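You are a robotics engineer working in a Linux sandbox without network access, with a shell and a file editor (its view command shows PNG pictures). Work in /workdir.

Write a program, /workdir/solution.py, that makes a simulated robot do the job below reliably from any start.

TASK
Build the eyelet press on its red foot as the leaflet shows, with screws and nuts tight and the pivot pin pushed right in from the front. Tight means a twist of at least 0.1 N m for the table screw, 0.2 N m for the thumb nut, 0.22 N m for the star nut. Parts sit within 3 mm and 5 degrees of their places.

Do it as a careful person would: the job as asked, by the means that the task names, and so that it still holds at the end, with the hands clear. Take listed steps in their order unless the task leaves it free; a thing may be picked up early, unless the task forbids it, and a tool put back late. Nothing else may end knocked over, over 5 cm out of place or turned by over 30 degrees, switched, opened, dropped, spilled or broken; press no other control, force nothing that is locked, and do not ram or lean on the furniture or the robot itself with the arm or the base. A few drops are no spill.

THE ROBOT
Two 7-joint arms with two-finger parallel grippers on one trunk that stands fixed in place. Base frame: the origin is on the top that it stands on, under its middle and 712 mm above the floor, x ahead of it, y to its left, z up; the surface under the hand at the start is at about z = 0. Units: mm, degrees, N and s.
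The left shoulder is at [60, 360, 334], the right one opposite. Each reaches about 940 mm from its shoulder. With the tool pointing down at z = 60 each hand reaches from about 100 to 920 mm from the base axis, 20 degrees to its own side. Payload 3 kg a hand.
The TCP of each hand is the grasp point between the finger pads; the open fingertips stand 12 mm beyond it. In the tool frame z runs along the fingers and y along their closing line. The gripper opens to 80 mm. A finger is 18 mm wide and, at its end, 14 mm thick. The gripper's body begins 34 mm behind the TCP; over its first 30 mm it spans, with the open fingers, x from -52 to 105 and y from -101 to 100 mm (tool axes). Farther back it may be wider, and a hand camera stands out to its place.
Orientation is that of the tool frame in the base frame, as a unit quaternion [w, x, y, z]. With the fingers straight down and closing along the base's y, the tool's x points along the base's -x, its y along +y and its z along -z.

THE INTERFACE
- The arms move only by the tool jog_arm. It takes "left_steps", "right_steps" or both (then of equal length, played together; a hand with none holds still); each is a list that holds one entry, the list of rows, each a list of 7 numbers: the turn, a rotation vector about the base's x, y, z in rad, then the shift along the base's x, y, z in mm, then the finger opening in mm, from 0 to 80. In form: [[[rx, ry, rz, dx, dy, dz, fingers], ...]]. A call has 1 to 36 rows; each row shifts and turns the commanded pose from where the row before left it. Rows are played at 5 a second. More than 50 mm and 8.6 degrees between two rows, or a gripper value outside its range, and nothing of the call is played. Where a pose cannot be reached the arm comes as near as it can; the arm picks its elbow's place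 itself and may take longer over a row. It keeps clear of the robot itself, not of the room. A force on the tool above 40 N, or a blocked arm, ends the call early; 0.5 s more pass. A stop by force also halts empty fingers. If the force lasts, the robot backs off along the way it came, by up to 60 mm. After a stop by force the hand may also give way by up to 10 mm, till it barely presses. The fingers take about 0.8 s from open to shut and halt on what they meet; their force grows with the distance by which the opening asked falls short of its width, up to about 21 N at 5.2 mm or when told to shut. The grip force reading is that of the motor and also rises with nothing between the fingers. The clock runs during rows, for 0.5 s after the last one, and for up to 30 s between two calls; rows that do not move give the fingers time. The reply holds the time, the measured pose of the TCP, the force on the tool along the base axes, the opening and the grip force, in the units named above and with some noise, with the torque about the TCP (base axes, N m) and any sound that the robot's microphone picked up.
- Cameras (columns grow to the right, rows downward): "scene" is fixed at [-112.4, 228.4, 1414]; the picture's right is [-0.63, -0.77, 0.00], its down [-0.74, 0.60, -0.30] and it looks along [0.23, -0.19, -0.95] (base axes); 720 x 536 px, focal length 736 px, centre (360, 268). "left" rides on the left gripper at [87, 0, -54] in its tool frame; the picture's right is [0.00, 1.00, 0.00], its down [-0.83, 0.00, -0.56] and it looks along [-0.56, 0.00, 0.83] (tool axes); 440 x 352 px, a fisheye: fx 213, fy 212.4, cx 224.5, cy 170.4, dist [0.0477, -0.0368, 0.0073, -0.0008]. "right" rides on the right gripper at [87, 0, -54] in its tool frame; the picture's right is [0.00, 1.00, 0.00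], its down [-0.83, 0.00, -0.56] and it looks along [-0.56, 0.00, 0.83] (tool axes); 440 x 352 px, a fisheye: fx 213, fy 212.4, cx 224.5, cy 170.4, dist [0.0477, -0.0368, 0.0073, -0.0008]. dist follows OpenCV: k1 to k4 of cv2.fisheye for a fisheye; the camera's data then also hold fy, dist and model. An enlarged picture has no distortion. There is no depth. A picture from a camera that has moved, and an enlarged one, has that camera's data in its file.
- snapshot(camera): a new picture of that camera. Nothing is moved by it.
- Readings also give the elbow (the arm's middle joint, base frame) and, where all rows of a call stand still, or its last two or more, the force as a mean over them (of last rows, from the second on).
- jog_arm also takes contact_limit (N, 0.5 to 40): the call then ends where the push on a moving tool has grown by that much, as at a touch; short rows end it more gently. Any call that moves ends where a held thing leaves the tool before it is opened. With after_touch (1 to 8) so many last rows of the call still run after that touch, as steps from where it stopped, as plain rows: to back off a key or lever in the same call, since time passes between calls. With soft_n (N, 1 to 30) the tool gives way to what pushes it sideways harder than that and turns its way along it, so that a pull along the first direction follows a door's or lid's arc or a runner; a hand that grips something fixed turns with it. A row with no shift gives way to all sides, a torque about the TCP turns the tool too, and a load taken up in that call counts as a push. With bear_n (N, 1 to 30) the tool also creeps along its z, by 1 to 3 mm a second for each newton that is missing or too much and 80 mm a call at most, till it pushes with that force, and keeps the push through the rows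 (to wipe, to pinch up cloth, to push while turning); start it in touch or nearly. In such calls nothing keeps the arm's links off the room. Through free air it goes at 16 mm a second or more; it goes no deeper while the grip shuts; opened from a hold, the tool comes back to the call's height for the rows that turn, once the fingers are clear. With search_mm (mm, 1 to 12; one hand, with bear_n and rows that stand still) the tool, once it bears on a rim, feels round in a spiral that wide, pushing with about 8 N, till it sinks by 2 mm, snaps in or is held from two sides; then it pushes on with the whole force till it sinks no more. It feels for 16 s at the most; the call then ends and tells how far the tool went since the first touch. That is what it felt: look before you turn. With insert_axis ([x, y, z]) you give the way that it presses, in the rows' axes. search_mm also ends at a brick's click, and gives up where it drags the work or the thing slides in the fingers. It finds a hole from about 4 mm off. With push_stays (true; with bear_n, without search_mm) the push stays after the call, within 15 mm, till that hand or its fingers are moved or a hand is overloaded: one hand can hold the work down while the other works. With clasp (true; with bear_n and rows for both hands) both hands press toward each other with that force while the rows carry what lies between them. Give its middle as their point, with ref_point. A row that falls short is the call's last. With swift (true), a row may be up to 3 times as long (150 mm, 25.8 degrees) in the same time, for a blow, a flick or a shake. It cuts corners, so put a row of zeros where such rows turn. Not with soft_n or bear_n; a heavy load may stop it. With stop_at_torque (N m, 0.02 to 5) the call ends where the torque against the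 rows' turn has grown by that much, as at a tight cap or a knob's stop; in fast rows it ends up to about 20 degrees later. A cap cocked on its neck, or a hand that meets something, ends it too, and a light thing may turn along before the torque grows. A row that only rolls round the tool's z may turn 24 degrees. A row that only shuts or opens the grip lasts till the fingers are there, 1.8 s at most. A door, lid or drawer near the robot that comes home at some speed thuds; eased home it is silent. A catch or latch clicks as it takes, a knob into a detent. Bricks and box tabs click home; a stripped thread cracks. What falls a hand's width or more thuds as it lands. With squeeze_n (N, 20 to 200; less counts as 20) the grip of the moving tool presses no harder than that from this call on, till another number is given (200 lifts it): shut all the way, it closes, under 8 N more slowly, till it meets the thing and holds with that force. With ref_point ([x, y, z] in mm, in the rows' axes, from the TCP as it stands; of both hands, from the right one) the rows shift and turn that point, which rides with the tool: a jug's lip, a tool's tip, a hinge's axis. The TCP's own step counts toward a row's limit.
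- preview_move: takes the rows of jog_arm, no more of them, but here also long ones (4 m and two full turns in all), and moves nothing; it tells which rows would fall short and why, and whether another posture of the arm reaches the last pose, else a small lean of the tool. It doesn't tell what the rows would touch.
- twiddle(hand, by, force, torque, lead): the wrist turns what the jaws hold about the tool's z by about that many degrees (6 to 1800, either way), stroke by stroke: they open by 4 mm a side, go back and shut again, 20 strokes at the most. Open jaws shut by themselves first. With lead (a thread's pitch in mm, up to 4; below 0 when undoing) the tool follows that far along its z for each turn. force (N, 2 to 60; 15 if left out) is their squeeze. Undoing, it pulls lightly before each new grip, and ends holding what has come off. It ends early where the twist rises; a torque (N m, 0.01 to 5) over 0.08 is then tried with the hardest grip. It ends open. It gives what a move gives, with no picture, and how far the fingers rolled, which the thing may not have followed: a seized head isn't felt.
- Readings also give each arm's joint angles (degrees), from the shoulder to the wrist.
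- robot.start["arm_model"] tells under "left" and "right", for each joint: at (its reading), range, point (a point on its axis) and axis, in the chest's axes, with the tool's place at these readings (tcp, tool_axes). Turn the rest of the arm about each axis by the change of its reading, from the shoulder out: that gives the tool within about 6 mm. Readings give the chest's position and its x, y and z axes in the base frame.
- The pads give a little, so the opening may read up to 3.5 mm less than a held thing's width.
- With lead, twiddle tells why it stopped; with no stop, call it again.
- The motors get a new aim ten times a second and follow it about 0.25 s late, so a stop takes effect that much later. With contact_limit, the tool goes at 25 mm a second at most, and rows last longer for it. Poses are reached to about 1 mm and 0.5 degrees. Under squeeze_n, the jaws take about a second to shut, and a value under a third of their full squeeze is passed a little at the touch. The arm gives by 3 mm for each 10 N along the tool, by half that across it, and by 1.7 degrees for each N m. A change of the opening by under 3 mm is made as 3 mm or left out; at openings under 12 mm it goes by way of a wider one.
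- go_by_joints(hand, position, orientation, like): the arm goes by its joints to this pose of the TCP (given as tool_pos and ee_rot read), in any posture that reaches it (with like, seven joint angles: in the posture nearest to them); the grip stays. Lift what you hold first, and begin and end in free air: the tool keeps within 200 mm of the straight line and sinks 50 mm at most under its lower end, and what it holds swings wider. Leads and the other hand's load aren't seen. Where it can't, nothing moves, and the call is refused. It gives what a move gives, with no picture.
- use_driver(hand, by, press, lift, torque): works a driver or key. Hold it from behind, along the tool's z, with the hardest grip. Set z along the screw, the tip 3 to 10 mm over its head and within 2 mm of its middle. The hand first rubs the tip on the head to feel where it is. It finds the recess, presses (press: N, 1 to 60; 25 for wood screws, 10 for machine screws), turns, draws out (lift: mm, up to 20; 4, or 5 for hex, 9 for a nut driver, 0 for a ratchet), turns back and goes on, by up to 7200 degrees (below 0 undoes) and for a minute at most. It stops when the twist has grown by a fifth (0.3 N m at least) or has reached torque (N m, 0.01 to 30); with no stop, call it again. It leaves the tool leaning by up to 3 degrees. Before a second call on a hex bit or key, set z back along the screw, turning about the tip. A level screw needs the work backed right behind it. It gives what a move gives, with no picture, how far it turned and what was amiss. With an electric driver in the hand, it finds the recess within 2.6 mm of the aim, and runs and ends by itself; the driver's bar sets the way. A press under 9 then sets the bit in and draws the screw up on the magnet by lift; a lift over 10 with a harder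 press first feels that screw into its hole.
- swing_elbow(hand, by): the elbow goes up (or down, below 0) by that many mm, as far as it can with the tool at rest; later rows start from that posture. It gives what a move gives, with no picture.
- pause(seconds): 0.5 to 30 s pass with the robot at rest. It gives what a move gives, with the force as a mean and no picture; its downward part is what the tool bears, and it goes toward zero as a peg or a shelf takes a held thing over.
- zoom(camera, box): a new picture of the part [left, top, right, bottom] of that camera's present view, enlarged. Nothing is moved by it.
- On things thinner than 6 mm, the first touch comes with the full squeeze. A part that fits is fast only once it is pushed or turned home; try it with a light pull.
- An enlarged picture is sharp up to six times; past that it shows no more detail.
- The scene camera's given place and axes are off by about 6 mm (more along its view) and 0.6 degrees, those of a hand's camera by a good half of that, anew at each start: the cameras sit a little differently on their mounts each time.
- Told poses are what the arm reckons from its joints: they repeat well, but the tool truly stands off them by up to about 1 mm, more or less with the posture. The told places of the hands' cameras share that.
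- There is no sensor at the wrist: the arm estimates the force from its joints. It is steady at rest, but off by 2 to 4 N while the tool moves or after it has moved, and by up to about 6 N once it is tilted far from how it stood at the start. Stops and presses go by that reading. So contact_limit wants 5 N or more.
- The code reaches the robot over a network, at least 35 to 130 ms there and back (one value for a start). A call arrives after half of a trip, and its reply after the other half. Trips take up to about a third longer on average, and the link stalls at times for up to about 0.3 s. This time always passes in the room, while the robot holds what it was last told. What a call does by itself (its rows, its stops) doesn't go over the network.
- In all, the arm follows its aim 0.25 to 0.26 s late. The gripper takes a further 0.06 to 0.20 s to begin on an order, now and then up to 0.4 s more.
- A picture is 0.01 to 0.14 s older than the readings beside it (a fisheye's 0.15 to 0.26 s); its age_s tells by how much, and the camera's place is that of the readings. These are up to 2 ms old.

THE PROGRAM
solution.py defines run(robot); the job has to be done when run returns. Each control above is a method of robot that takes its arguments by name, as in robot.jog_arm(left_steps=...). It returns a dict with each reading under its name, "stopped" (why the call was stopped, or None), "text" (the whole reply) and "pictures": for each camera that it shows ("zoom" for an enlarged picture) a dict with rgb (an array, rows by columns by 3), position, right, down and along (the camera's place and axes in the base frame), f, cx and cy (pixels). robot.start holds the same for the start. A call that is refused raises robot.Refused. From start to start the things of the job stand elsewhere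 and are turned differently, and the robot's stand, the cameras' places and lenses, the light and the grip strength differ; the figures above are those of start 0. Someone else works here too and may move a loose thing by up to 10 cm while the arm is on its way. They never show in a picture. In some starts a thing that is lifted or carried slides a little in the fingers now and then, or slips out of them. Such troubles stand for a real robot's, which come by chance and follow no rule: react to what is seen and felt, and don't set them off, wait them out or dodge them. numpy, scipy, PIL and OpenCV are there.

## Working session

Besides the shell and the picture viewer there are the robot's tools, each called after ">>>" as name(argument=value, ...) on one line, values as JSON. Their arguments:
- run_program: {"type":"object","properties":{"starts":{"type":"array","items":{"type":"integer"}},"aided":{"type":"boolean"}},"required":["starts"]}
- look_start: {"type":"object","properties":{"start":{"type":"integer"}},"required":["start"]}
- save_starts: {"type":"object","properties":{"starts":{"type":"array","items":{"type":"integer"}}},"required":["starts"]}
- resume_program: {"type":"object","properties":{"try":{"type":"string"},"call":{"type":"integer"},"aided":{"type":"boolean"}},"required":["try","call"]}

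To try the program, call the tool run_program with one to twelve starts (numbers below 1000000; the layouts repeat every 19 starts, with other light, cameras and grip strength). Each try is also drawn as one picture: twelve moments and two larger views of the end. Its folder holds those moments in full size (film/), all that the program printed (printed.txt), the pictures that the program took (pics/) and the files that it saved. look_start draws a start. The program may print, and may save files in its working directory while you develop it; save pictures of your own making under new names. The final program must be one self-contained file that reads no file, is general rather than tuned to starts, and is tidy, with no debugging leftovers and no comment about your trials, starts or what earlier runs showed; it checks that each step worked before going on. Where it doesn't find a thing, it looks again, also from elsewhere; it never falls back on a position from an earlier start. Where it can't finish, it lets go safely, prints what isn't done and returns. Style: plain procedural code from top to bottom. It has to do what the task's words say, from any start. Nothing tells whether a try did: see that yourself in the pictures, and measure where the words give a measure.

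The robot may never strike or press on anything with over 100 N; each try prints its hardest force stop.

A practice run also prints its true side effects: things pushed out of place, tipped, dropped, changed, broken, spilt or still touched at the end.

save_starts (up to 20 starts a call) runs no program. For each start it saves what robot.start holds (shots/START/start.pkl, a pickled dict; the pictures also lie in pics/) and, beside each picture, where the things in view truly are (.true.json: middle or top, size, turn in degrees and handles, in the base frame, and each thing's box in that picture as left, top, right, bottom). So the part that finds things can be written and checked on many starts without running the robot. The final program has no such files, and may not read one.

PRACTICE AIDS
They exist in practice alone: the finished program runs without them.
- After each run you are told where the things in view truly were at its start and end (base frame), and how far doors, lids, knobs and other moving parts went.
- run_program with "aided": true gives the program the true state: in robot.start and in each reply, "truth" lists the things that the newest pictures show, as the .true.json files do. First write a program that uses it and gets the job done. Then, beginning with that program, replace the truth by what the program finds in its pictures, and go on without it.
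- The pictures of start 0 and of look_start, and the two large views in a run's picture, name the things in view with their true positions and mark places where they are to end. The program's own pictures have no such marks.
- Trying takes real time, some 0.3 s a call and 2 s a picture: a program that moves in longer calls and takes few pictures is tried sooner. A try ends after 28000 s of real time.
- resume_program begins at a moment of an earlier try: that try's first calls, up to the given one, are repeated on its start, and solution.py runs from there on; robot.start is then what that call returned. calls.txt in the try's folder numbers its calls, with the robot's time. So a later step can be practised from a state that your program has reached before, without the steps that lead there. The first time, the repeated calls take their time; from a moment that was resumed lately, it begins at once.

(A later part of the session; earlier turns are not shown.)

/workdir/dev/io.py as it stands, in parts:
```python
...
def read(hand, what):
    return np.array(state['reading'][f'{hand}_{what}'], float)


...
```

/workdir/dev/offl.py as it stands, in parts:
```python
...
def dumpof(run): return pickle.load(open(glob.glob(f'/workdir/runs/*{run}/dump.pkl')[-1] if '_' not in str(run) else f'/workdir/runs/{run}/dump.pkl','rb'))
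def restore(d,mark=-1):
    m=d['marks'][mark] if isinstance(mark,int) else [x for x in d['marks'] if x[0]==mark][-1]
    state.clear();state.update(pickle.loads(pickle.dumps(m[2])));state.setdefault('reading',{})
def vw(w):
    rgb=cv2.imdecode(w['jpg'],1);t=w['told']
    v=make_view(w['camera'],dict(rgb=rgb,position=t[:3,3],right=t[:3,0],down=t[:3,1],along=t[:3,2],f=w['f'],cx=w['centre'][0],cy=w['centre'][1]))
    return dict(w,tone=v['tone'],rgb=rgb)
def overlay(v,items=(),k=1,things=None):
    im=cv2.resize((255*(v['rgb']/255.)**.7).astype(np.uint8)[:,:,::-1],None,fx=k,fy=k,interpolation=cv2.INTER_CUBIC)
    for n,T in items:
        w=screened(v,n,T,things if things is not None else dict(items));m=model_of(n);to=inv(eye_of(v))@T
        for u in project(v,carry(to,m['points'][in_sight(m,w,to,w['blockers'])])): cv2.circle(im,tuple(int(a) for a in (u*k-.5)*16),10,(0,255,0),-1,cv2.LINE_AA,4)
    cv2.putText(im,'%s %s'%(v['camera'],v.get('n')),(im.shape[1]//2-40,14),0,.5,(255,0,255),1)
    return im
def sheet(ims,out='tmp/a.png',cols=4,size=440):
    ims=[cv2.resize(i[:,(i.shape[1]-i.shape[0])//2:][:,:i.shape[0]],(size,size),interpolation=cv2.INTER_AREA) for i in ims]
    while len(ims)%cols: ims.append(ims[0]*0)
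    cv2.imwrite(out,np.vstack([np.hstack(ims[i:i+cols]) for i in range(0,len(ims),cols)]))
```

View /workdir/tmp/a.png

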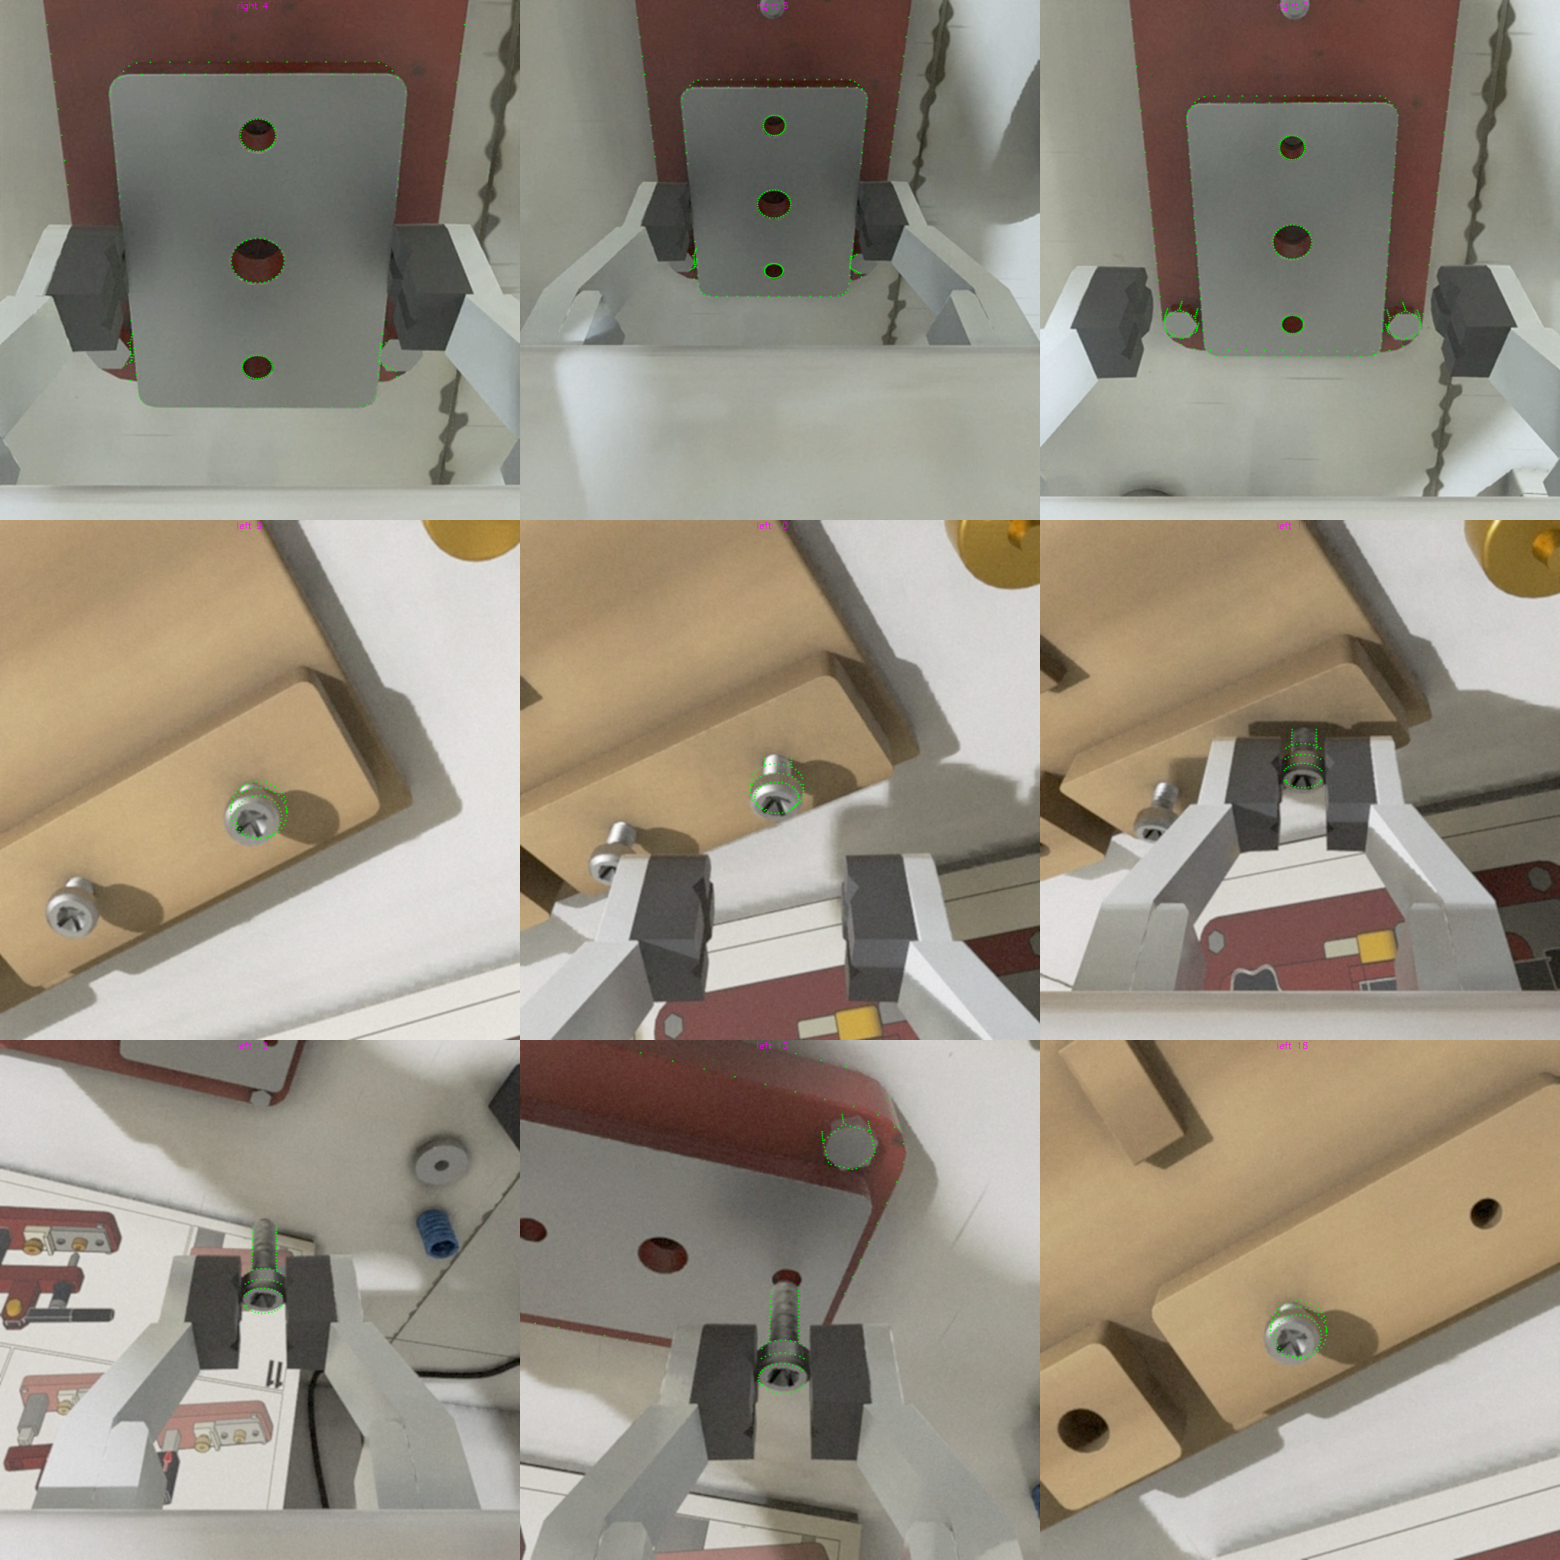

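```bash
cd /workdir; cat > tmp/t2.py <<'E'
exec(open('dev/offl.py').read())
d=dumpof('019_start0');restore(d);ims=[]
def crop(n,box,fit=True):
    v=vw(d['views'][n]);F=[f for f in d['fits'] if n in f[1]];last={f[0]:f for f in F}
    k=5;im=overlay(v,[(f[0],f[3]) for f in last.values()] if fit else [],k,F[-1][4]);x,y,s=box
    return im[y*k:(y+s)*k,x*k:(x+s)*k]
sheet([crop(13,(180,0,180)),crop(14,(0,0,300)),crop(13,(150,170,150),False),crop(10,(170,180,100),False),crop(16,(150,150,140),False),crop(12,(170,140,110),False)],cols=3,size=560)
E
python tmp/t2.py
```

```text
(no output)
```

View /workdir/tmp/a.png

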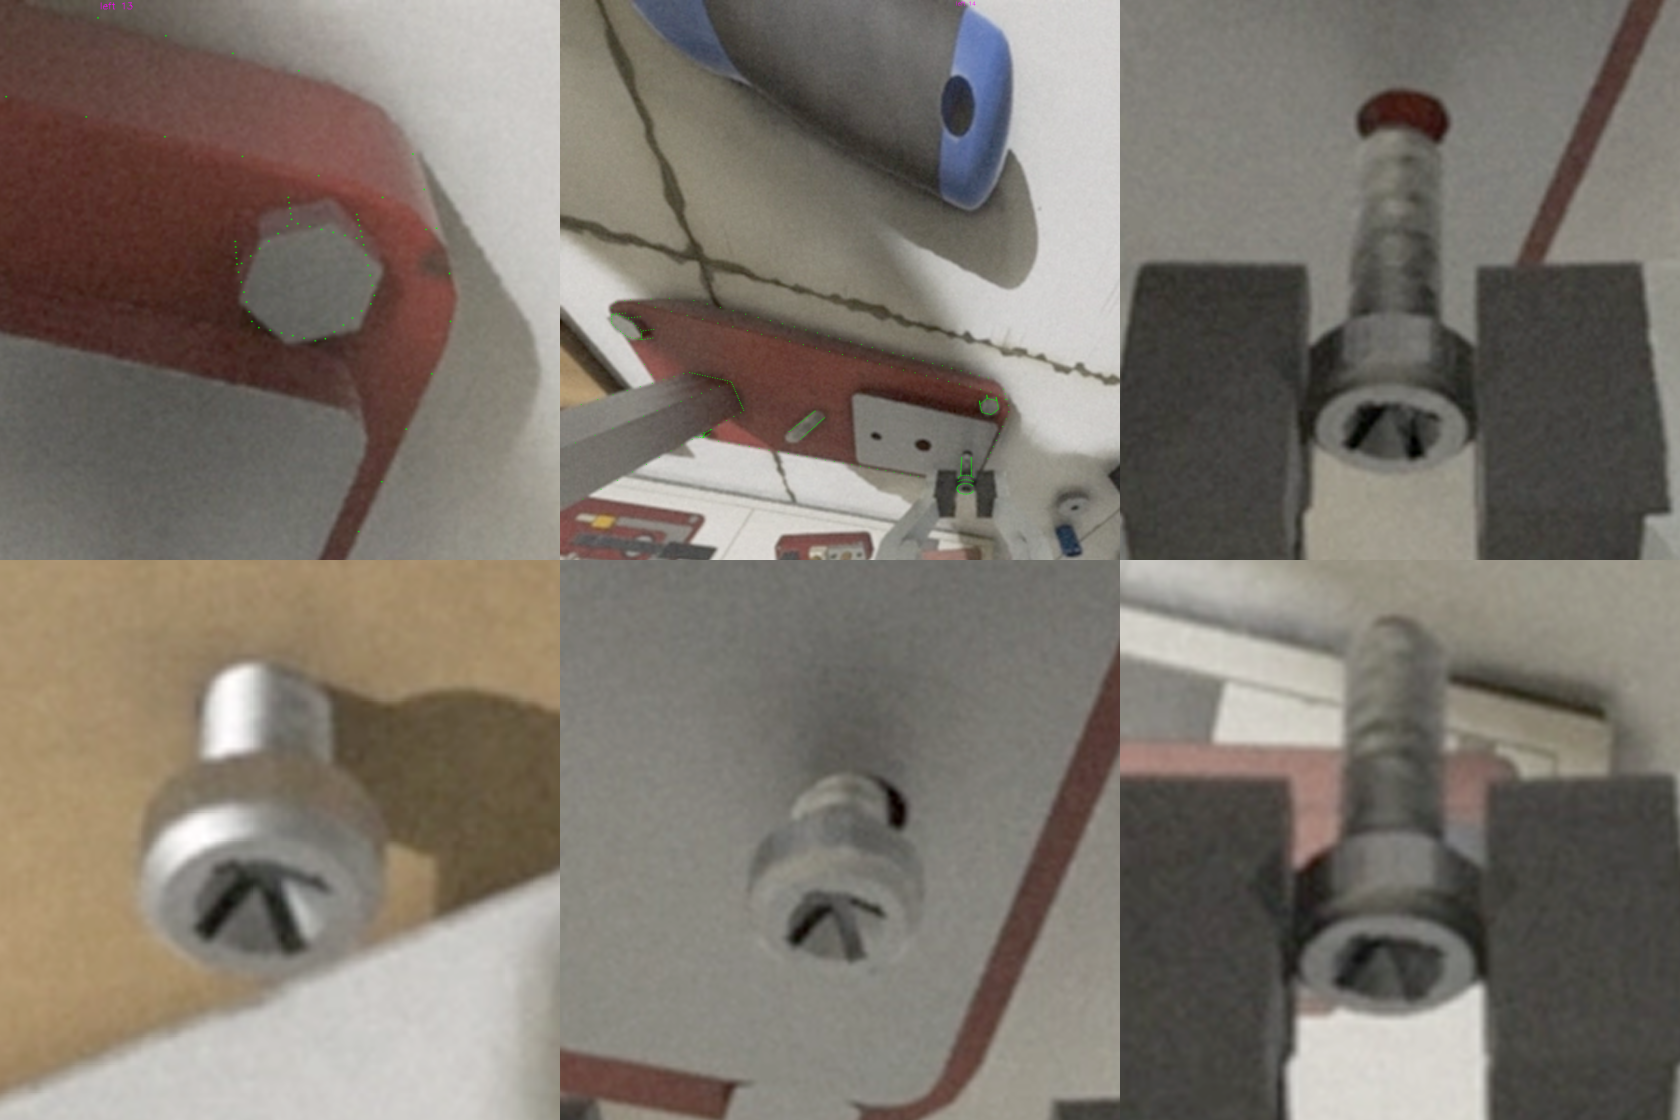

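```bash
cd /workdir; ls; wc -l dev/*.py; cat mk.sh res.sh lg.sh; cat dev/head.py dev/geo.py dev/kin.py
```

```text
dev
lg.sh
mk.sh
mont.py
pics
res.sh
runs
shots
solution.py
start0
tmp
     2 dev/blob.py
    44 dev/body.py
    10 dev/data.py
    74 dev/debug.py
    28 dev/e1.py
    33 dev/e2.py
    38 dev/e3.py
    29 dev/e4.py
    16 dev/e5.py
    13 dev/e6.py
    14 dev/e7.py
   136 dev/find.py
    89 dev/fit.py
    26 dev/geo.py
   135 dev/grasp.py
   172 dev/handle.py
    17 dev/head.py
    63 dev/io.py
    95 dev/job.py
    80 dev/kin.py
    89 dev/mod.py
    58 dev/off.py
    25 dev/offl.py
    15 dev/offsee.py
    62 dev/parts.py
   162 dev/plan.py
   117 dev/see.py
    10 dev/showshots.py
   126 dev/survey.py
     8 dev/t1.py
     9 dev/t2.py
    75 dev/xlib.py
    44 dev/y.py
  1914 total
#!/bin/bash
# usage: mk.sh extra...   (modules appended after the final ones)
cd /workdir/dev
out=/workdir/solution.py; : > $out
first=1
for m in head geo kin mod parts fit see body io plan find survey grasp handle drive job "$@"; do
  [ -f $m.py ] || continue
  [ $first = 1 ] || printf '\n\n' >> $out
  first=0; cat $m.py >> $out
done
python -c "exec(open('$out').read(),{'open':lambda *a:None})" && wc -l $out
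#!/bin/bash
# usage: res.sh RUN MARK module   -> builds solution.py that resumes from that mark
cd /workdir
python - "$1" "$2" <<'P'
import pickle,sys,glob,zlib,base64
r=glob.glob(f'runs/{sys.argv[1]}*')[0];d=pickle.load(open(r+'/dump.pkl','rb'))
m=[x for x in d['marks'] if x[0]==sys.argv[2]][-1]
open('dev/blob.py','w').write('FIRST_CALL = %d\nBLOB = %r\n'%(m[1],base64.b64encode(zlib.compress(pickle.dumps(m[2])))))
print('try',r[5:],'call',m[1])
P
./mk.sh debug blob $3
#!/bin/bash
# usage: lg.sh RUN [from-regex]
f=$(ls -d /workdir/runs/$1* | head -1)/log.txt
sed -n "/${2:-.}/,\$p" $f | grep -v "^  File\|^    " | sed -E 's/\[\[0 \([^]]*\)\]( \[[^]]*\])*\]/<goals>/; s/ +/ /g; s/\[ /[/g; s/ cpu 0\.[0-9]$//; s/\(the readings are from after the stop\); the commanded pose is now the measured one//; s/-0\.0([ )])/0\1/g; s/ 0\.0([ )])/ 0\1/g' | cut -c1-${W:-230}
"""Builds the eyelet press on its foot, step by step as the leaflet shows. Units: mm, degrees, N."""
from itertools import combinations

import cv2
import numpy as np
from scipy.optimize import least_squares
from scipy.sparse.csgraph import dijkstra
from scipy.spatial import cKDTree
from scipy.spatial.transform import Rotation

HANDS = ('left', 'right')
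OTHER = {'left': 'right', 'right': 'left'}
state = {}


class Trouble(Exception):
    """A step did not work."""
def frame(at=(0, 0, 0), yaw=0., tilt=0., roll=0.):
    """A pose: turned about z by yaw, then about its own y by tilt and its own x by roll."""
    pose = np.eye(4)
    pose[:3, :3] = Rotation.from_euler('ZYX', [yaw, tilt, roll], degrees=True).as_matrix()
    pose[:3, 3] = at
    return pose


def nudge(step):
    """The pose that shifts by step[:3] (mm) and turns by the rotation vector step[3:] (degrees)."""
    pose = np.eye(4)
    pose[:3, :3] = cv2.Rodrigues(np.radians(np.array(step[3:], float)))[0]
    pose[:3, 3] = step[:3]
    return pose


def inv(pose):
    return np.linalg.inv(pose)


def carry(pose, points):
    return np.asarray(points, float) @ pose[:3, :3].T + pose[:3, 3]


def yaw_of(pose):
    return np.degrees(np.arctan2(pose[1, 0], pose[0, 0]))
SHOULDER = {'left': np.array([60., 360., 334.]), 'right': np.array([60., -360., 334.])}
MIRROR = {'left': np.array([-1., 1, -1, 1, -1, 1, -1]), 'right': np.ones(7)}
JOINT_RANGE = np.array([[-164., 164], [-99, 99], [-164, 164], [6, 174], [-164, 164], [-33, 179], [-209, 119]])
UPPER, FORE, CRANK, WRIST, HAND = 316., 384., 82.5, 88., 207.


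def dot(a, b):
    return (a * b).sum(-1)


def unit(v):
    return v / (np.linalg.norm(v, axis=-1, keepdims=True) + 1e-12)


def spin(v, axis, angle):
    """Turns vectors that stand square to the axis about it (rad)."""
    return v * np.cos(angle)[..., None] + np.cross(axis, v) * np.sin(angle)[..., None]


def angle_about(axis, a, b):
    return np.arctan2(dot(axis, np.cross(a, b)), dot(a, b))


def forward(hand, joints):
    """Tool poses (n, 4, 4) and the arm's skeleton for rows of joint angles."""
    q = np.radians(np.atleast_2d(joints) * MIRROR[hand]).T
    up = np.tile([0., 0, 1], (q.shape[1], 1))
    axis2 = spin(np.tile([0., 1, 0], (q.shape[1], 1)), up, q[0])
    upper = spin(up, axis2, q[1])
    axis4 = spin(axis2, upper, q[2])
    fore = spin(upper, axis4, q[3])
    axis6 = spin(axis4, fore, q[4])
    z = spin(fore, axis6, q[5])
    back = np.cross(axis6, z)
    x = spin(back, z, q[6])
    top = SHOULDER[hand] + UPPER * upper
    elbow = top + CRANK * np.cross(axis4, upper)
    root = elbow - CRANK * np.cross(axis4, fore)
    wrist = root + FORE * fore
    knuckle = wrist - WRIST * back
    poses = np.tile(np.eye(4), (len(z), 1, 1))
    poses[:, :3] = np.stack([x, np.cross(z, x), z, knuckle + HAND * z], -1)
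    return poses, dict(top=top, elbow=elbow, root=root, wrist=wrist, knuckle=knuckle,
                       axis2=axis2, axis4=axis4, axis6=axis6, upper=upper, fore=fore)


def inverse(hand, pose, last=np.arange(-207., 119, 4)):
    """All elbow-up postures that reach the pose, one or two for each angle of the last joint."""
    z = np.tile(pose[:3, 2], (len(last), 1))
    back = spin(np.tile(pose[:3, 0], (len(last), 1)), z, -np.radians(last) * MIRROR[hand][6])
    axis6 = np.cross(z, back)
    reach = pose[:3, 3] - HAND * z + WRIST * back - SHOULDER[hand]
    d = np.linalg.norm(reach, axis=1)
    n = reach / d[:, None]
    a, b = np.hypot(UPPER, CRANK), np.hypot(FORE, CRANK)
    found = []
    with np.errstate(invalid='ignore', divide='ignore'):
        alpha = np.arccos((a * a + d * d - b * b) / (2 * a * d)) + np.arctan2(CRANK, UPPER)
        beta = np.arccos((b * b + d * d - a * a) / (2 * b * d)) + np.arctan2(CRANK, FORE)
        across = axis6 - n * dot(n, axis6)[:, None]
        swivel = np.arccos(dot(n, axis6) / np.tan(beta) / np.linalg.norm(across, axis=1))
        for side in (1, -1):
            out = spin(unit(across), n, side * swivel)
            upper = n * np.cos(alpha)[:, None] + out * np.sin(alpha)[:, None]
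            fore = n * np.cos(beta)[:, None] - out * np.sin(beta)[:, None]
            axis4 = np.cross(out, n)
            for flip in (1, -1):
                q1 = np.arctan2(flip * upper[:, 1], flip * upper[:, 0])
                axis2 = np.stack([-np.sin(q1), np.cos(q1), 0 * q1], -1)
                q6 = (angle_about(axis6, fore, z) + 1.) % (2 * np.pi) - 1.
                q = np.stack([q1, flip * np.arccos(upper[:, 2]), angle_about(upper, axis2, axis4), alpha + beta,
                              angle_about(fore, axis4, axis6), q6, q1], -1)
                q = np.degrees(q) * MIRROR[hand]
                q[:, 6] = last
                found.append(q[(joint_room(q) > 0) & (out[:, 2] > 0)])
    return np.concatenate(found)


def joint_room(q):
    return np.minimum(q - JOINT_RANGE[:, 0], JOINT_RANGE[:, 1] - q).min(-1)
```

```bash
cd /workdir; cat dev/mod.py dev/parts.py
```

```text
def disc(width, x=0., y=0., sides=36):
    a = np.arange(sides) * 2 * np.pi / sides
    return np.c_[x + width / 2 * np.cos(a), y + width / 2 * np.sin(a)]


def oblong(length, width, x=0., y=0., corner=0., steps=5):
    outline = []
    for k, (sx, sy) in enumerate([(1, 1), (-1, 1), (-1, -1), (1, -1)]):
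        for a in (k + np.linspace(0, 1, steps if corner else 1)) * np.pi / 2:
            outline.append([x + sx * (length / 2 - corner) + corner * np.cos(a),
                            y + sy * (width / 2 - corner) + corner * np.sin(a)])
    return np.array(outline)


def prism(outline, low, high, use='tbs', at=np.eye(4), weight=1., taper=1.):
    """A piece of a model. Its edges in use: t(op), b(ottom), s(ides); h marks a hole's rim or a line."""
    ring = np.asarray(outline, float)
    return dict(lower=np.c_[ring, np.full(len(ring), low)], upper=np.c_[ring * taper, np.full(len(ring), high)],
                use=use, at=at, weight=weight)


def hole(outline, height, at=np.eye(4), weight=2.):
    return prism(outline, height, height, 'th', at, weight)


def lathed(at, *steps):
    """The pieces of a round thing, from its (place along the axis, width, edges in use up to there)."""
    return [prism(disc(a[1]), a[0], b[0], b[2], at, taper=b[1] / a[1]) for a, b in zip(steps, steps[1:])]


def between(a, b, gap):
    """Points from a to b, ends included, no farther apart than the gap."""
    return np.linspace(a, b, 1 + int(np.ceil(np.linalg.norm(b - a, axis=-1).max() / gap)))


def edges_of(piece):
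    """Rows of point, direction, the two faces' normals, whether only an outline shows, and length."""
    lower, upper, use = piece['lower'], piece['upper'], piece['use']
    side = np.roll(lower, -1, 0) - lower
    up = np.array([0, 0, 1.])
    out = unit(np.cross(side, upper - lower))
    gap = np.clip(np.linalg.norm(side, axis=1).sum() / 70, .8, 6)
    rows = []
    for i in range(len(lower)):
        following = (i + 1) % len(lower)
        for mark, a, b, one, two in (('t', upper[i], upper[following], up, up if 'h' in use else out[i]),
                                     ('b', lower[i], lower[following], -up, out[i]),
                                     ('s', lower[i], upper[i], out[i - 1], out[i])):
            length = np.linalg.norm(b - a)
            count = int(np.clip(length / gap, 1, 20 if mark == 's' else 60))
            for s in (np.arange(count) + .5) / count if mark in use else ():
                rows.append([*(a + s * (b - a)), *unit(b - a), *one, *two, mark == 's' and one @ two > .8, length / count])
    return np.array(rows).reshape(-1, 14)


def skin_of(piece, gap):
    """Points all over a piece's surface."""
    lower, upper = piece['lower'], piece['upper']
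    both = np.stack([lower, upper], 1)
    rims = np.concatenate([between(a, b, gap)[:-1] for a, b in zip(both, np.roll(both, -1, 0))])
    stations = [lower.mean(0), rims[:, 0], rims[:, 1], upper.mean(0)]
    points = np.concatenate([between(a, b, gap).reshape(-1, 3) for a, b in zip(stations, stations[1:])])
    points = np.r_[rims[:, 1], rims[:, 0], points]
    return carry(piece['at'], points[np.unique(np.round(points / (.7 * gap)), axis=0, return_index=True)[1]])


def ball_round(points):
    middle = (points.min(0) + points.max(0)) / 2
    return np.r_[middle, np.linalg.norm(points - middle, axis=1).max()]


def build(*pieces, gap=3.):
    """A model: its edges, the planes that bound each solid piece, and its skin. The first piece gives its colour."""
    rows, planes, skin = [], [], []
    for piece in pieces:
        edges, at = edges_of(piece), piece['at']
        rows.append(np.c_[carry(at, edges[:, :3]), (edges[:, 3:12].reshape(-1, 3) @ at[:3, :3].T).reshape(-1, 9),
                          edges[:, 12], edges[:, 13] * piece['weight']])
        if 'h' not in piece['use']:
            normals = np.r_[disc(2, sides=16) @ np.eye(2, 3), [[0, 0, 1], [0, 0, -1]]]
            low, high = ((piece[end] @ normals.T).max(0) for end in ('lower', 'upper'))
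            reach = np.r_[np.minimum(low, high)[:16] - .3, high[16] - .2, low[17] - .2]
            reach[:16] -= .007 * (reach[0] + reach[8]) * (len(piece['lower']) > 30)
            planes.append(np.c_[normals, -reach] @ inv(at))
            skin.append(skin_of(piece, gap))
    rows = np.concatenate(rows)
    return dict(points=rows[:, :3], along=rows[:, 3:6], face1=rows[:, 6:9], face2=rows[:, 9:12], smooth=rows[:, 12] > 0,
                weight=rows[:, 13], planes=np.array(planes), skin=np.concatenate(skin),
                patch=skin[0][::1 + len(skin[0]) // 150], balls=np.array([ball_round(part) for part in skin]))
SIDEWAYS, OTHER_SIDE, LENGTHWAYS = frame(roll=90), frame(roll=-90), frame(tilt=90)
SHEET, CAGE = frame(tilt=-63.2), frame((0, 0, 265), tilt=-90)
CHEEK = [[34.3, 22], [66.3, 22], [66.3, 71], [59.3, 78], [41.3, 78], [34.3, 71]]
STAR = disc(2, sides=48) * (17.25 + 1.93 * np.cos(np.arange(48) * np.pi / 4))[:, None]
MODELS = dict(
    foot=build(prism(oblong(194, 84, 50, 0, 12), 0, 20), hole(disc(10.3), 20),
               *[hole(disc(5.8, x), 20) for x in (-28, 28)],
               *[prism(disc(11.1, x, side * y, 6), 20, 24.3, 'ts') for x, y in ((-33, 35), (137, 31)) for side in (1, -1)],
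               prism(disc(6.1, 63), 20, 40.4, 's'), prism(oblong(20, 20, 117), 20, 98.5, 'bs', weight=2),
               prism(oblong(16.5, 16.5, 117), 98.5, 101.7, 't'), prism(disc(8, 117), 101.7, 121.2, 's'), gap=4),
    tray=build(prism(oblong(199, 148), 0, 8, 'tb'), prism(oblong(90.7, 32, -50, 52, 4), 8, 17.5, 't'),
               prism(oblong(32, 32, 22.2, 52, 4), 8, 19.8, 't'), hole(disc(10.4, 22.2, 52), 19.8),
               prism(oblong(32, 32, 72.1, 52, 4), 8, 37.5, 't'), prism(oblong(11.7, 23.8, -24), 8, 13, 't'),
               *[prism(oblong(7.3, 6, x, y), 8, 20.5, 't') for x in (61.5, 78) for y in (-36.5, -50.3)], gap=5),
    leaflet=build(prism(oblong(54, 123, 46, -134, 7), -1, 0, 't', SHEET, 2), prism(oblong(297, 420, 148.5), -2, 0, 't', SHEET),
                  *[hole(oblong(88, 80, 141 + 88 * row, 80 * column), 0, SHEET, .5) for row in (0, 1) for column in range(-2, 3)],
                  *[hole(oblong(88, width, 53, y), 0, SHEET, .5) for width, y in ((80, 160), (160, 40), (160, -120))], gap=10),
    fan=build(prism(disc(40, 10, -75), 40, 42, '', CAGE),
              *lathed(CAGE, (-5, 200, ''), (28, 268, ''), (38, 268, 'tb'), (73, 185, 't'), (81, 90, 't')),
              prism(disc(100), -110, -5, 's', CAGE), prism(disc(205, -10), 0, 22, 't'),
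              prism(disc(60, 40), 22, 220, ''), prism(disc(70, -62), 22, 55, ''), gap=12),
    driver=build(prism(disc(26.5), -24, -5, 'bs', LENGTHWAYS),
                 *lathed(LENGTHWAYS, (-103, 16, ''), (-99, 29, 'bs'), (-93, 34, 's'), (-87, 34, 'st'), (-50, 34, 's'),
                         (-24, 26.5, 's')), *lathed(LENGTHWAYS, (-5, 26.5, ''), (0, 17, 'st')),
                 prism(disc(6.2), 0, 84, 'st', LENGTHWAYS), *lathed(LENGTHWAYS, (84, 5.6, ''), (95, 5.4, 's'), (99, 1.5, 's'))),
    table=build(prism(oblong(80, 54, corner=4.2), 0, 8), hole(disc(10.9), 8), *[hole(disc(6.65, x), 8) for x in (-28, 28)]),
    screw=build(prism(disc(11), 17.7, 20.5), prism(disc(5.9), 0, 17.7, 's'), prism(disc(9), 20.5, 22, 't'), gap=2),
    anvil=build(prism(disc(20), 20.5, 30), prism(disc(9.8), 0, 20.5, 's'), prism(disc(5), 30, 34, 't', weight=.3)),
    guide=build(prism(oblong(36, 48, corner=2), 0, 10), prism(oblong(5, 48, -15.5), 10, 18, 'ts'), hole(disc(6.6, 4), 10)),
    thumb=build(prism(disc(25.8), 6.8, 16), prism(disc(15), 0, 6.8, 'bs'), hole(disc(6.3), 16)),
    tube=build(prism(oblong(32, 32, corner=3.4), 0, 60), hole(oblong(20.9, 20.9), 60)),
    arm=build(prism(oblong(156, 34, 59, 0, 7.8), 0, 21.6), hole(oblong(20.6, 20.6, 117), 21.6), hole(disc(13), 22),
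              prism(disc(30.9, sides=12), 21.6, 24.6, 't'), prism(CHEEK, 6.7, 12.7, at=SIDEWAYS),
              prism(CHEEK, -12.7, -6.7, at=SIDEWAYS), prism(oblong(3, 13.4, 35.8), 22, 56.9, 't'),
              hole(disc(8.8, 50.3, 65), 12.7, SIDEWAYS), hole(disc(8.8, 50.3, -65), 12.7, OTHER_SIDE)),
    spring=build(prism(disc(22.6), 0, 26)),
    collar=build(prism(disc(32), 0, 8), hole(disc(9), 8)),
    ram=build(prism(disc(22), 79.5, 88), prism(disc(11.8), 0, 79.5, 's')),
    star=build(prism(STAR, 5, 16), prism(disc(18), 0, 5, 'bs'), hole(disc(8.5), 16)),
    lever=build(prism(disc(17.6), -130, -76, 'bs', LENGTHWAYS), prism(oblong(64, 11.8, -44), -7, 7, 'tb'),
                prism([[-8, -12], [8, -12], [12, -8], [12, 8], [8, 12], [-8, 12], [-12, 8], [-12, -8]], -5.9, 5.9, at=SIDEWAYS),
                hole(disc(9), 5.9, SIDEWAYS), hole(disc(9), 5.9, OTHER_SIDE)),
    pin=build(prism(disc(19), 0, 12, at=SIDEWAYS), prism(disc(8), -36, 0, 's', SIDEWAYS)),
)
NEUTRAL = (-.05, .03)
COLOURS = dict(leaflet=((-1.3, -.4), (.15, .7), (.02, .3)), fan=((-.7, .2), (-.7, -.15), (-.2, .05)),
               foot=((-1.3, -.7), (.4, .7), (.15, .35)), arm=((-1.35, -.7), (.35, .65), (.12, .3)),
               tray=((-.9, -.2), (.55, 1.1), (-.25, -.05)), driver=((-.9, -.2), (-.8, -.3), (-.05, .2)),
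               table=((-.95, -.4), (0, .18), NEUTRAL), collar=((-.95, -.4), (0, .18), NEUTRAL),
               screw=((-1, -.2), (0, .25), NEUTRAL), ram=((-.9, -.2), (0, .2), NEUTRAL),
               guide=((-.6, .3), (0, .22), NEUTRAL), spring=((-1.3, -.6), (-.55, -.25), (-.03, .08)),
               anvil=((-1.15, -.4), (.6, 1.15), (-.27, -.1)), thumb=((-1.15, -.4), (.6, 1.15), (-.27, -.1)),
               pin=((-.8, -.2), (.9, 1.3), (-.45, -.28)), tube=((-1.6, -.8), (-.08, .1), NEUTRAL),
               star=((-1.6, -.85), (-.08, .1), NEUTRAL), lever=((-1.7, -.95), (-.08, .1), NEUTRAL))
LEVEL, ALL_ROUND = np.eye(4), range(0, 360, 4)
UPRIGHT = dict(foot=[(LEVEL, ALL_ROUND)], tray=[(LEVEL, ALL_ROUND)], leaflet=[(LEVEL, range(-20, 21, 2))],
               fan=[(LEVEL, range(-30, 51, 5))], driver=[(frame((0, 0, 13), tilt=2), range(0, 360, 3))],
               table=[(LEVEL, range(0, 180, 6))], guide=[(LEVEL, range(0, 360, 9))], tube=[(LEVEL, range(0, 90, 10))],
               arm=[(LEVEL, ALL_ROUND)], star=[(LEVEL, range(0, 60, 12))], anvil=[(LEVEL, [0]), (frame((0, 0, 8)), [0])],
               lever=[(frame((0, 0, height), tilt=-1.3), ALL_ROUND) for height in (12.3, 20.3)],
               **{name: [(LEVEL, [0])] for name in ('thumb', 'spring', 'collar')})
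SURE = dict(leaflet=.28, fan=.28, driver=.27, spring=.33)
```

```bash
cd /workdir; cat dev/fit.py dev/see.py
```

```text
def project(view, points):
    """Pixels of points that are given in the camera's frame."""
    return points[..., :2] / np.maximum(points[..., 2:], 1.) * view['f'] + view['centre']


def hidden(points, eye, planes):
    """Which points have a solid between them and the eye."""
    if not len(planes) or not len(points):
        return np.zeros(len(points), bool)
    start = planes[..., :3] @ points.T + planes[..., 3:]
    slope = (planes[..., :3] @ eye + planes[..., 3])[..., None] - start
    cut = -start / np.where(np.abs(slope) < 1e-9, 1e-9, slope)
    enter = np.where(slope <= -1e-9, cut, 0).max(1)
    leave = np.where(slope > -1e-9, cut, 1).min(1)
    return (leave > enter).any(0)


def in_sight(model, view, to_camera, blockers=None):
    """Indices of the model's edge samples that the picture shows; blockers are planes in the camera's frame."""
    eye = inv(to_camera)[:3, 3]
    ray = unit(eye - model['points'])
    one, two = dot(ray, model['face1']), dot(ray, model['face2'])
    seen = np.where(model['smooth'], one * two < 0, np.maximum(one, two) > .05)
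    points = carry(to_camera, model['points'])
    pixels = project(view, points)
    seen &= (points[:, 2] > 20) & (pixels > 4).all(1) & (pixels < view['size'] - 4).all(1)
    seen &= np.abs(dot(ray, model['along'])) < .985
    index = np.flatnonzero(seen)
    index = index[~hidden(model['points'][index], eye, model['planes'])]
    if blockers is not None:
        index = index[~hidden(points[index], np.zeros(3), blockers)]
    return index


def edge_profiles(model, view, to_camera, index, reach):
    """Pixels and normals of the samples, and the edge strength along each normal, a pixel a step."""
    pixels = project(view, carry(to_camera, model['points'][index]))
    ahead = project(view, carry(to_camera, model['points'][index] + .1 * model['along'][index]))
    along = unit(ahead - pixels)
    normal = along[:, ::-1] * [1, -1]
    line = pixels[:, None] - .5 + np.arange(-reach - 2, reach + 3)[:, None] * normal[:, None]
    colours = sum(cv2.remap(view['tone'], (line + s * along[:, None]).astype(np.float32), None, cv2.INTER_LINEAR,
                            borderMode=cv2.BORDER_REPLICATE) for s in (-2, 0, 2)) / 3
    return pixels, normal, np.linalg.norm(colours[:, 2:] - colours[:, :-2], axis=2) / view['grain']


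def nearest_edges(strength, reach):
    """For each profile, the offset and the sureness of its likeliest edge."""
    left, mid, right = strength[:, :-2], strength[:, 1:-1], strength[:, 2:]
    offsets = np.arange(-reach, reach + 1)
    sure = np.where((mid >= left) & (mid > right), mid * mid / (mid * mid + 30), 0)
    merit = sure * np.minimum(mid, 60) ** .3 / (1 + (1.5 * offsets / reach) ** 2)
    pick = np.arange(len(mid)), merit.argmax(1)
    shift = .5 * (left[pick] - right[pick]) / np.minimum(left[pick] - 2 * mid[pick] + right[pick], -1e-6)
    return offsets[pick[1]] + np.clip(shift, -.5, .5), sure[pick]


def fit(model, views, placed, spread, reaches):
    """The unknowns that lay the model's edges on the pictures' edges.

    placed(x) gives the model's pose in each view's camera frame; spread is how far each unknown may be from 0.
    """
    spread = np.array(spread, float)
    x = np.zeros(len(spread))
    for reach in reaches:
        matches = []
        for view, to_camera in zip(views, placed(x)):
            index = in_sight(model, view, to_camera, view.get('blockers'))
            if len(index) < 8:
                matches.append((np.zeros((0, 3)), np.zeros((0, 2)), np.zeros(0), np.zeros(0)))
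                continue
            pixels, normal, strength = edge_profiles(model, view, to_camera, index, reach)
            offset, sure = nearest_edges(strength, reach)
            weight = model['weight'][index]
            matches.append((model['points'][index], normal, dot(normal, pixels) + offset, sure * weight / weight.mean()))

        def misses(values):
            return np.concatenate([dot(m[1], project(view, carry(to_camera, m[0]))) - m[2]
                                   for m, view, to_camera in zip(matches, views, placed(values))])
        weight = np.concatenate([m[3] for m in matches])
        miss = misses(x)
        slopes = np.array([(misses(x + 1e-3 * e) - miss) * 1e3 for e in np.eye(len(x))]).T
        step = np.zeros(len(x))
        for scale in np.maximum(reach * np.array([.6, .4, .3, .2, .2]), .7):
            w = weight / (1 + ((miss + slopes @ step) / scale) ** 2) ** 2 / (9 + scale ** 2)
            step = -np.linalg.solve(slopes.T @ (slopes * w[:, None]) + np.diag(spread ** -2),
                                    slopes.T @ (w * miss) + x / spread ** 2)
        x = x + step
    return x
def camera_pose(picture):
    pose = frame(picture['position'])
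    pose[:3, :3] = Rotation.from_matrix(np.array([picture[k] for k in ('right', 'down', 'along')]).T).as_matrix()
    return pose


def make_view(camera, picture):
    """A picture with what the searches and fits need of it."""
    tone = cv2.GaussianBlur(np.log(picture['rgb'].astype(np.float32) + 25), (0, 0), .9)
    pixels = tone[::4, ::4].reshape(-1, 3)
    light = pixels.sum(1)
    white = np.median(pixels[(light >= np.quantile(light, .6)) & (light <= np.quantile(light, .95))], axis=0)
    grain = np.quantile(np.linalg.norm(tone[::3, 2:] - tone[::3, :-2], axis=2), .35)
    return dict(camera=camera, told=camera_pose(picture), f=picture['f'], centre=np.array([picture['cx'], picture['cy']]), tone=tone,
                size=np.array(tone.shape[1::-1]), white=white, grain=max(.003, float(grain)))


def eye_of(view):
    return view['told'] @ state['mount'][view['camera']]


def colours_of(view, pixels=None):
    """Lightness, warmth and redness against the picture's white."""
    tone = view['tone'] if pixels is None else view['tone'][pixels[:, 1], pixels[:, 0]]
    return (tone - view['white']) @ np.float32([[1 / 3, 1, .5], [1 / 3, 0, -1], [1 / 3, -1, .5]])


def colour_match(name, colours):
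    low, high = np.float32(COLOURS[name.rstrip('12')]).T
    off = np.maximum(np.maximum(low - colours, colours - high), 0) / np.float32([.25, .12, .1])
    return np.exp(-.5 * dot(off, off))


def edge_maps(view, spread):
    """How clearly each pixel lies near an edge that runs in each of eight directions."""
    dx, dy = (cv2.Sobel(view['tone'], cv2.CV_32F, *order) / (4 * view['grain']) for order in ((1, 0), (0, 1)))
    xx, yy, xy = dot(dx, dx), dot(dy, dy), dot(dx, dy)
    power = xx + yy
    ridge = power / (power + 60) * (power > .6 * cv2.dilate(power, np.ones((5, 5))))
    double = np.arctan2(2 * xy, xx - yy)
    disk = cv2.getStructuringElement(cv2.MORPH_ELLIPSE, (2 * spread + 1,) * 2)
    maps = [cv2.dilate(ridge * np.clip(2.5 * np.cos(double - np.float32(k * np.pi / 4)) - 1.3, 0, 1), disk) for k in range(8)]
    return {kind: m - .7 * cv2.blur(m, (12 * spread + 1,) * 2) for kind, m in enumerate(maps)}


def unbounded(view):
    return dict(view, size=view['size'] + 4000, centre=view['centre'] + 2000)


def suggest(view, half, wanted, step):
    """For each (name, resting pose, yaws), the likeliest poses within a square of the top round the view's aim."""
    eye, centre, reach, count = eye_of(view), view['aim'] * [1, 1, 0], 75, int(half / step)
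    to_camera, size = inv(eye), 2 * count + 1
    maps = edge_maps(view, int(max(1, round(.75 * step * view['f'] / carry(to_camera, centre)[2]))))
    lens = np.array([[view['f'], 0, view['centre'][0] - .5], [0, view['f'], view['centre'][1] - .5], [0, 0, 1]])
    corner, colours, layers, found = centre - np.array([1, 1, 0]) * (count + reach) * step, colours_of(view), {}, []

    def tally(kinds, points):
        levels = np.round(points[:, 2] / (5 * step)) * 5 * step
        points = points + (points - eye[:3, 3]) * ((levels - points[:, 2]) / (points[:, 2] - eye[2, 3]))[:, None]
        offsets = np.clip(np.round((points - centre)[:, :2] / step).astype(int) + reach, 0, 2 * reach)
        total = np.zeros((size, size), np.float32)
        for kind, level, (i, j) in zip(kinds, levels.tolist(), offsets.tolist()):
            if (kind, level) not in layers:
                warp = lens @ (to_camera @ np.array([[step, 0, 0, 0], [0, step, 0, 0], [*corner[:2], level, 1]]).T)[:3]
                layers[kind, level] = cv2.warpPerspective(maps[kind], warp, (size + 2 * reach,) * 2,
                                                          flags=cv2.WARP_INVERSE_MAP | cv2.INTER_LINEAR)
            total += layers[kind, level][j:j + size, i:i + size]
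        return total / len(points)
    for name, rest, yaws in wanted:
        model = model_of(name)
        maps[name] = cv2.blur(colour_match(name, colours), (3, 3))
        centred = frame(-ball_round(carry(rest, model['skin']))[:3] * [1, 1, 0]) @ rest
        probes = model['patch'][np.linspace(0, len(model['patch']) - 1, 10).astype(int)]
        best, best_yaw = np.zeros((2, size, size), np.float32)
        for yaw in yaws:
            pose = frame(centre, yaw) @ centred
            tint = np.minimum(1, 1.5 * tally([name] * 10, carry(pose, probes)))
            if tint.max() < .7:
                continue
            index = in_sight(model, unbounded(view), to_camera @ pose)
            if len(index) < 12:
                continue
            total = np.cumsum(model['weight'][index])
            index = index[np.searchsorted(total, (np.arange(72) + .5) / 72 * total[-1])]
            points = model['points'][index]
            along = np.subtract(*project(view, carry(to_camera @ pose, [points + model['along'][index], points])))
            kinds = np.round(np.arctan2(-along[:, 0], along[:, 1]) * 8 / np.pi).astype(int) % 8
            votes = tint * tally(kinds.tolist(), carry(pose, points))
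            best_yaw[votes > best] = yaw
            best = np.maximum(best, votes)
        peaks = np.argwhere((best == cv2.dilate(best, np.ones((11, 11)))) & (best > max(.14, .75 * best.max())))
        for j, i in sorted(peaks, key=lambda peak: -best[tuple(peak)])[:3]:
            found.append((best[j, i], name, frame(centre + (np.array([i, j, count]) - count) * step, best_yaw[j, i]) @ centred))
    return found


def evidence(name, pose, view):
    """How well a picture bears out the thing at this pose, from 0 to 1, and the share of it that is in sight."""
    model, to_camera = model_of(name), inv(eye_of(view)) @ pose
    index = in_sight(model, view, to_camera, view['blockers'])
    patch = carry(to_camera, model['patch'])
    pixels = project(view, patch[~hidden(patch, np.zeros(3), view['blockers'])]).astype(int)
    pixels = pixels[(pixels >= 0).all(1) & (pixels < view['size']).all(1)]
    if len(index) < 12 or len(pixels) < 12:
        return 0., 0.
    weight = model['weight'][index]
    _, normal, strength = edge_profiles(model, view, to_camera, index, 8)
    peaks = np.where(strength > .8 * cv2.dilate(strength, np.ones((1, 5))), strength ** 2 / (strength ** 2 + 30), 0)
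    hits = cv2.dilate(peaks, np.ones((1, 3)))
    support = hits[:, 9] - .5 * hits[:, [1, 3, 15, 17]].mean(1)
    overall = weight @ support / weight.sum()
    facing = weight * (disc(2, sides=8)[:4] @ normal.T) ** 8 / weight.sum()
    weakest = ((facing @ support + .02 * overall) / (facing.sum(1) + .02)).min()
    colour = np.median(colours_of(view, pixels), axis=0)
    share = weight.sum() / model['weight'][in_sight(model, unbounded(view), to_camera)].sum()
    return max(0., overall + weakest) / 2 * colour_match(name, colour), share
```

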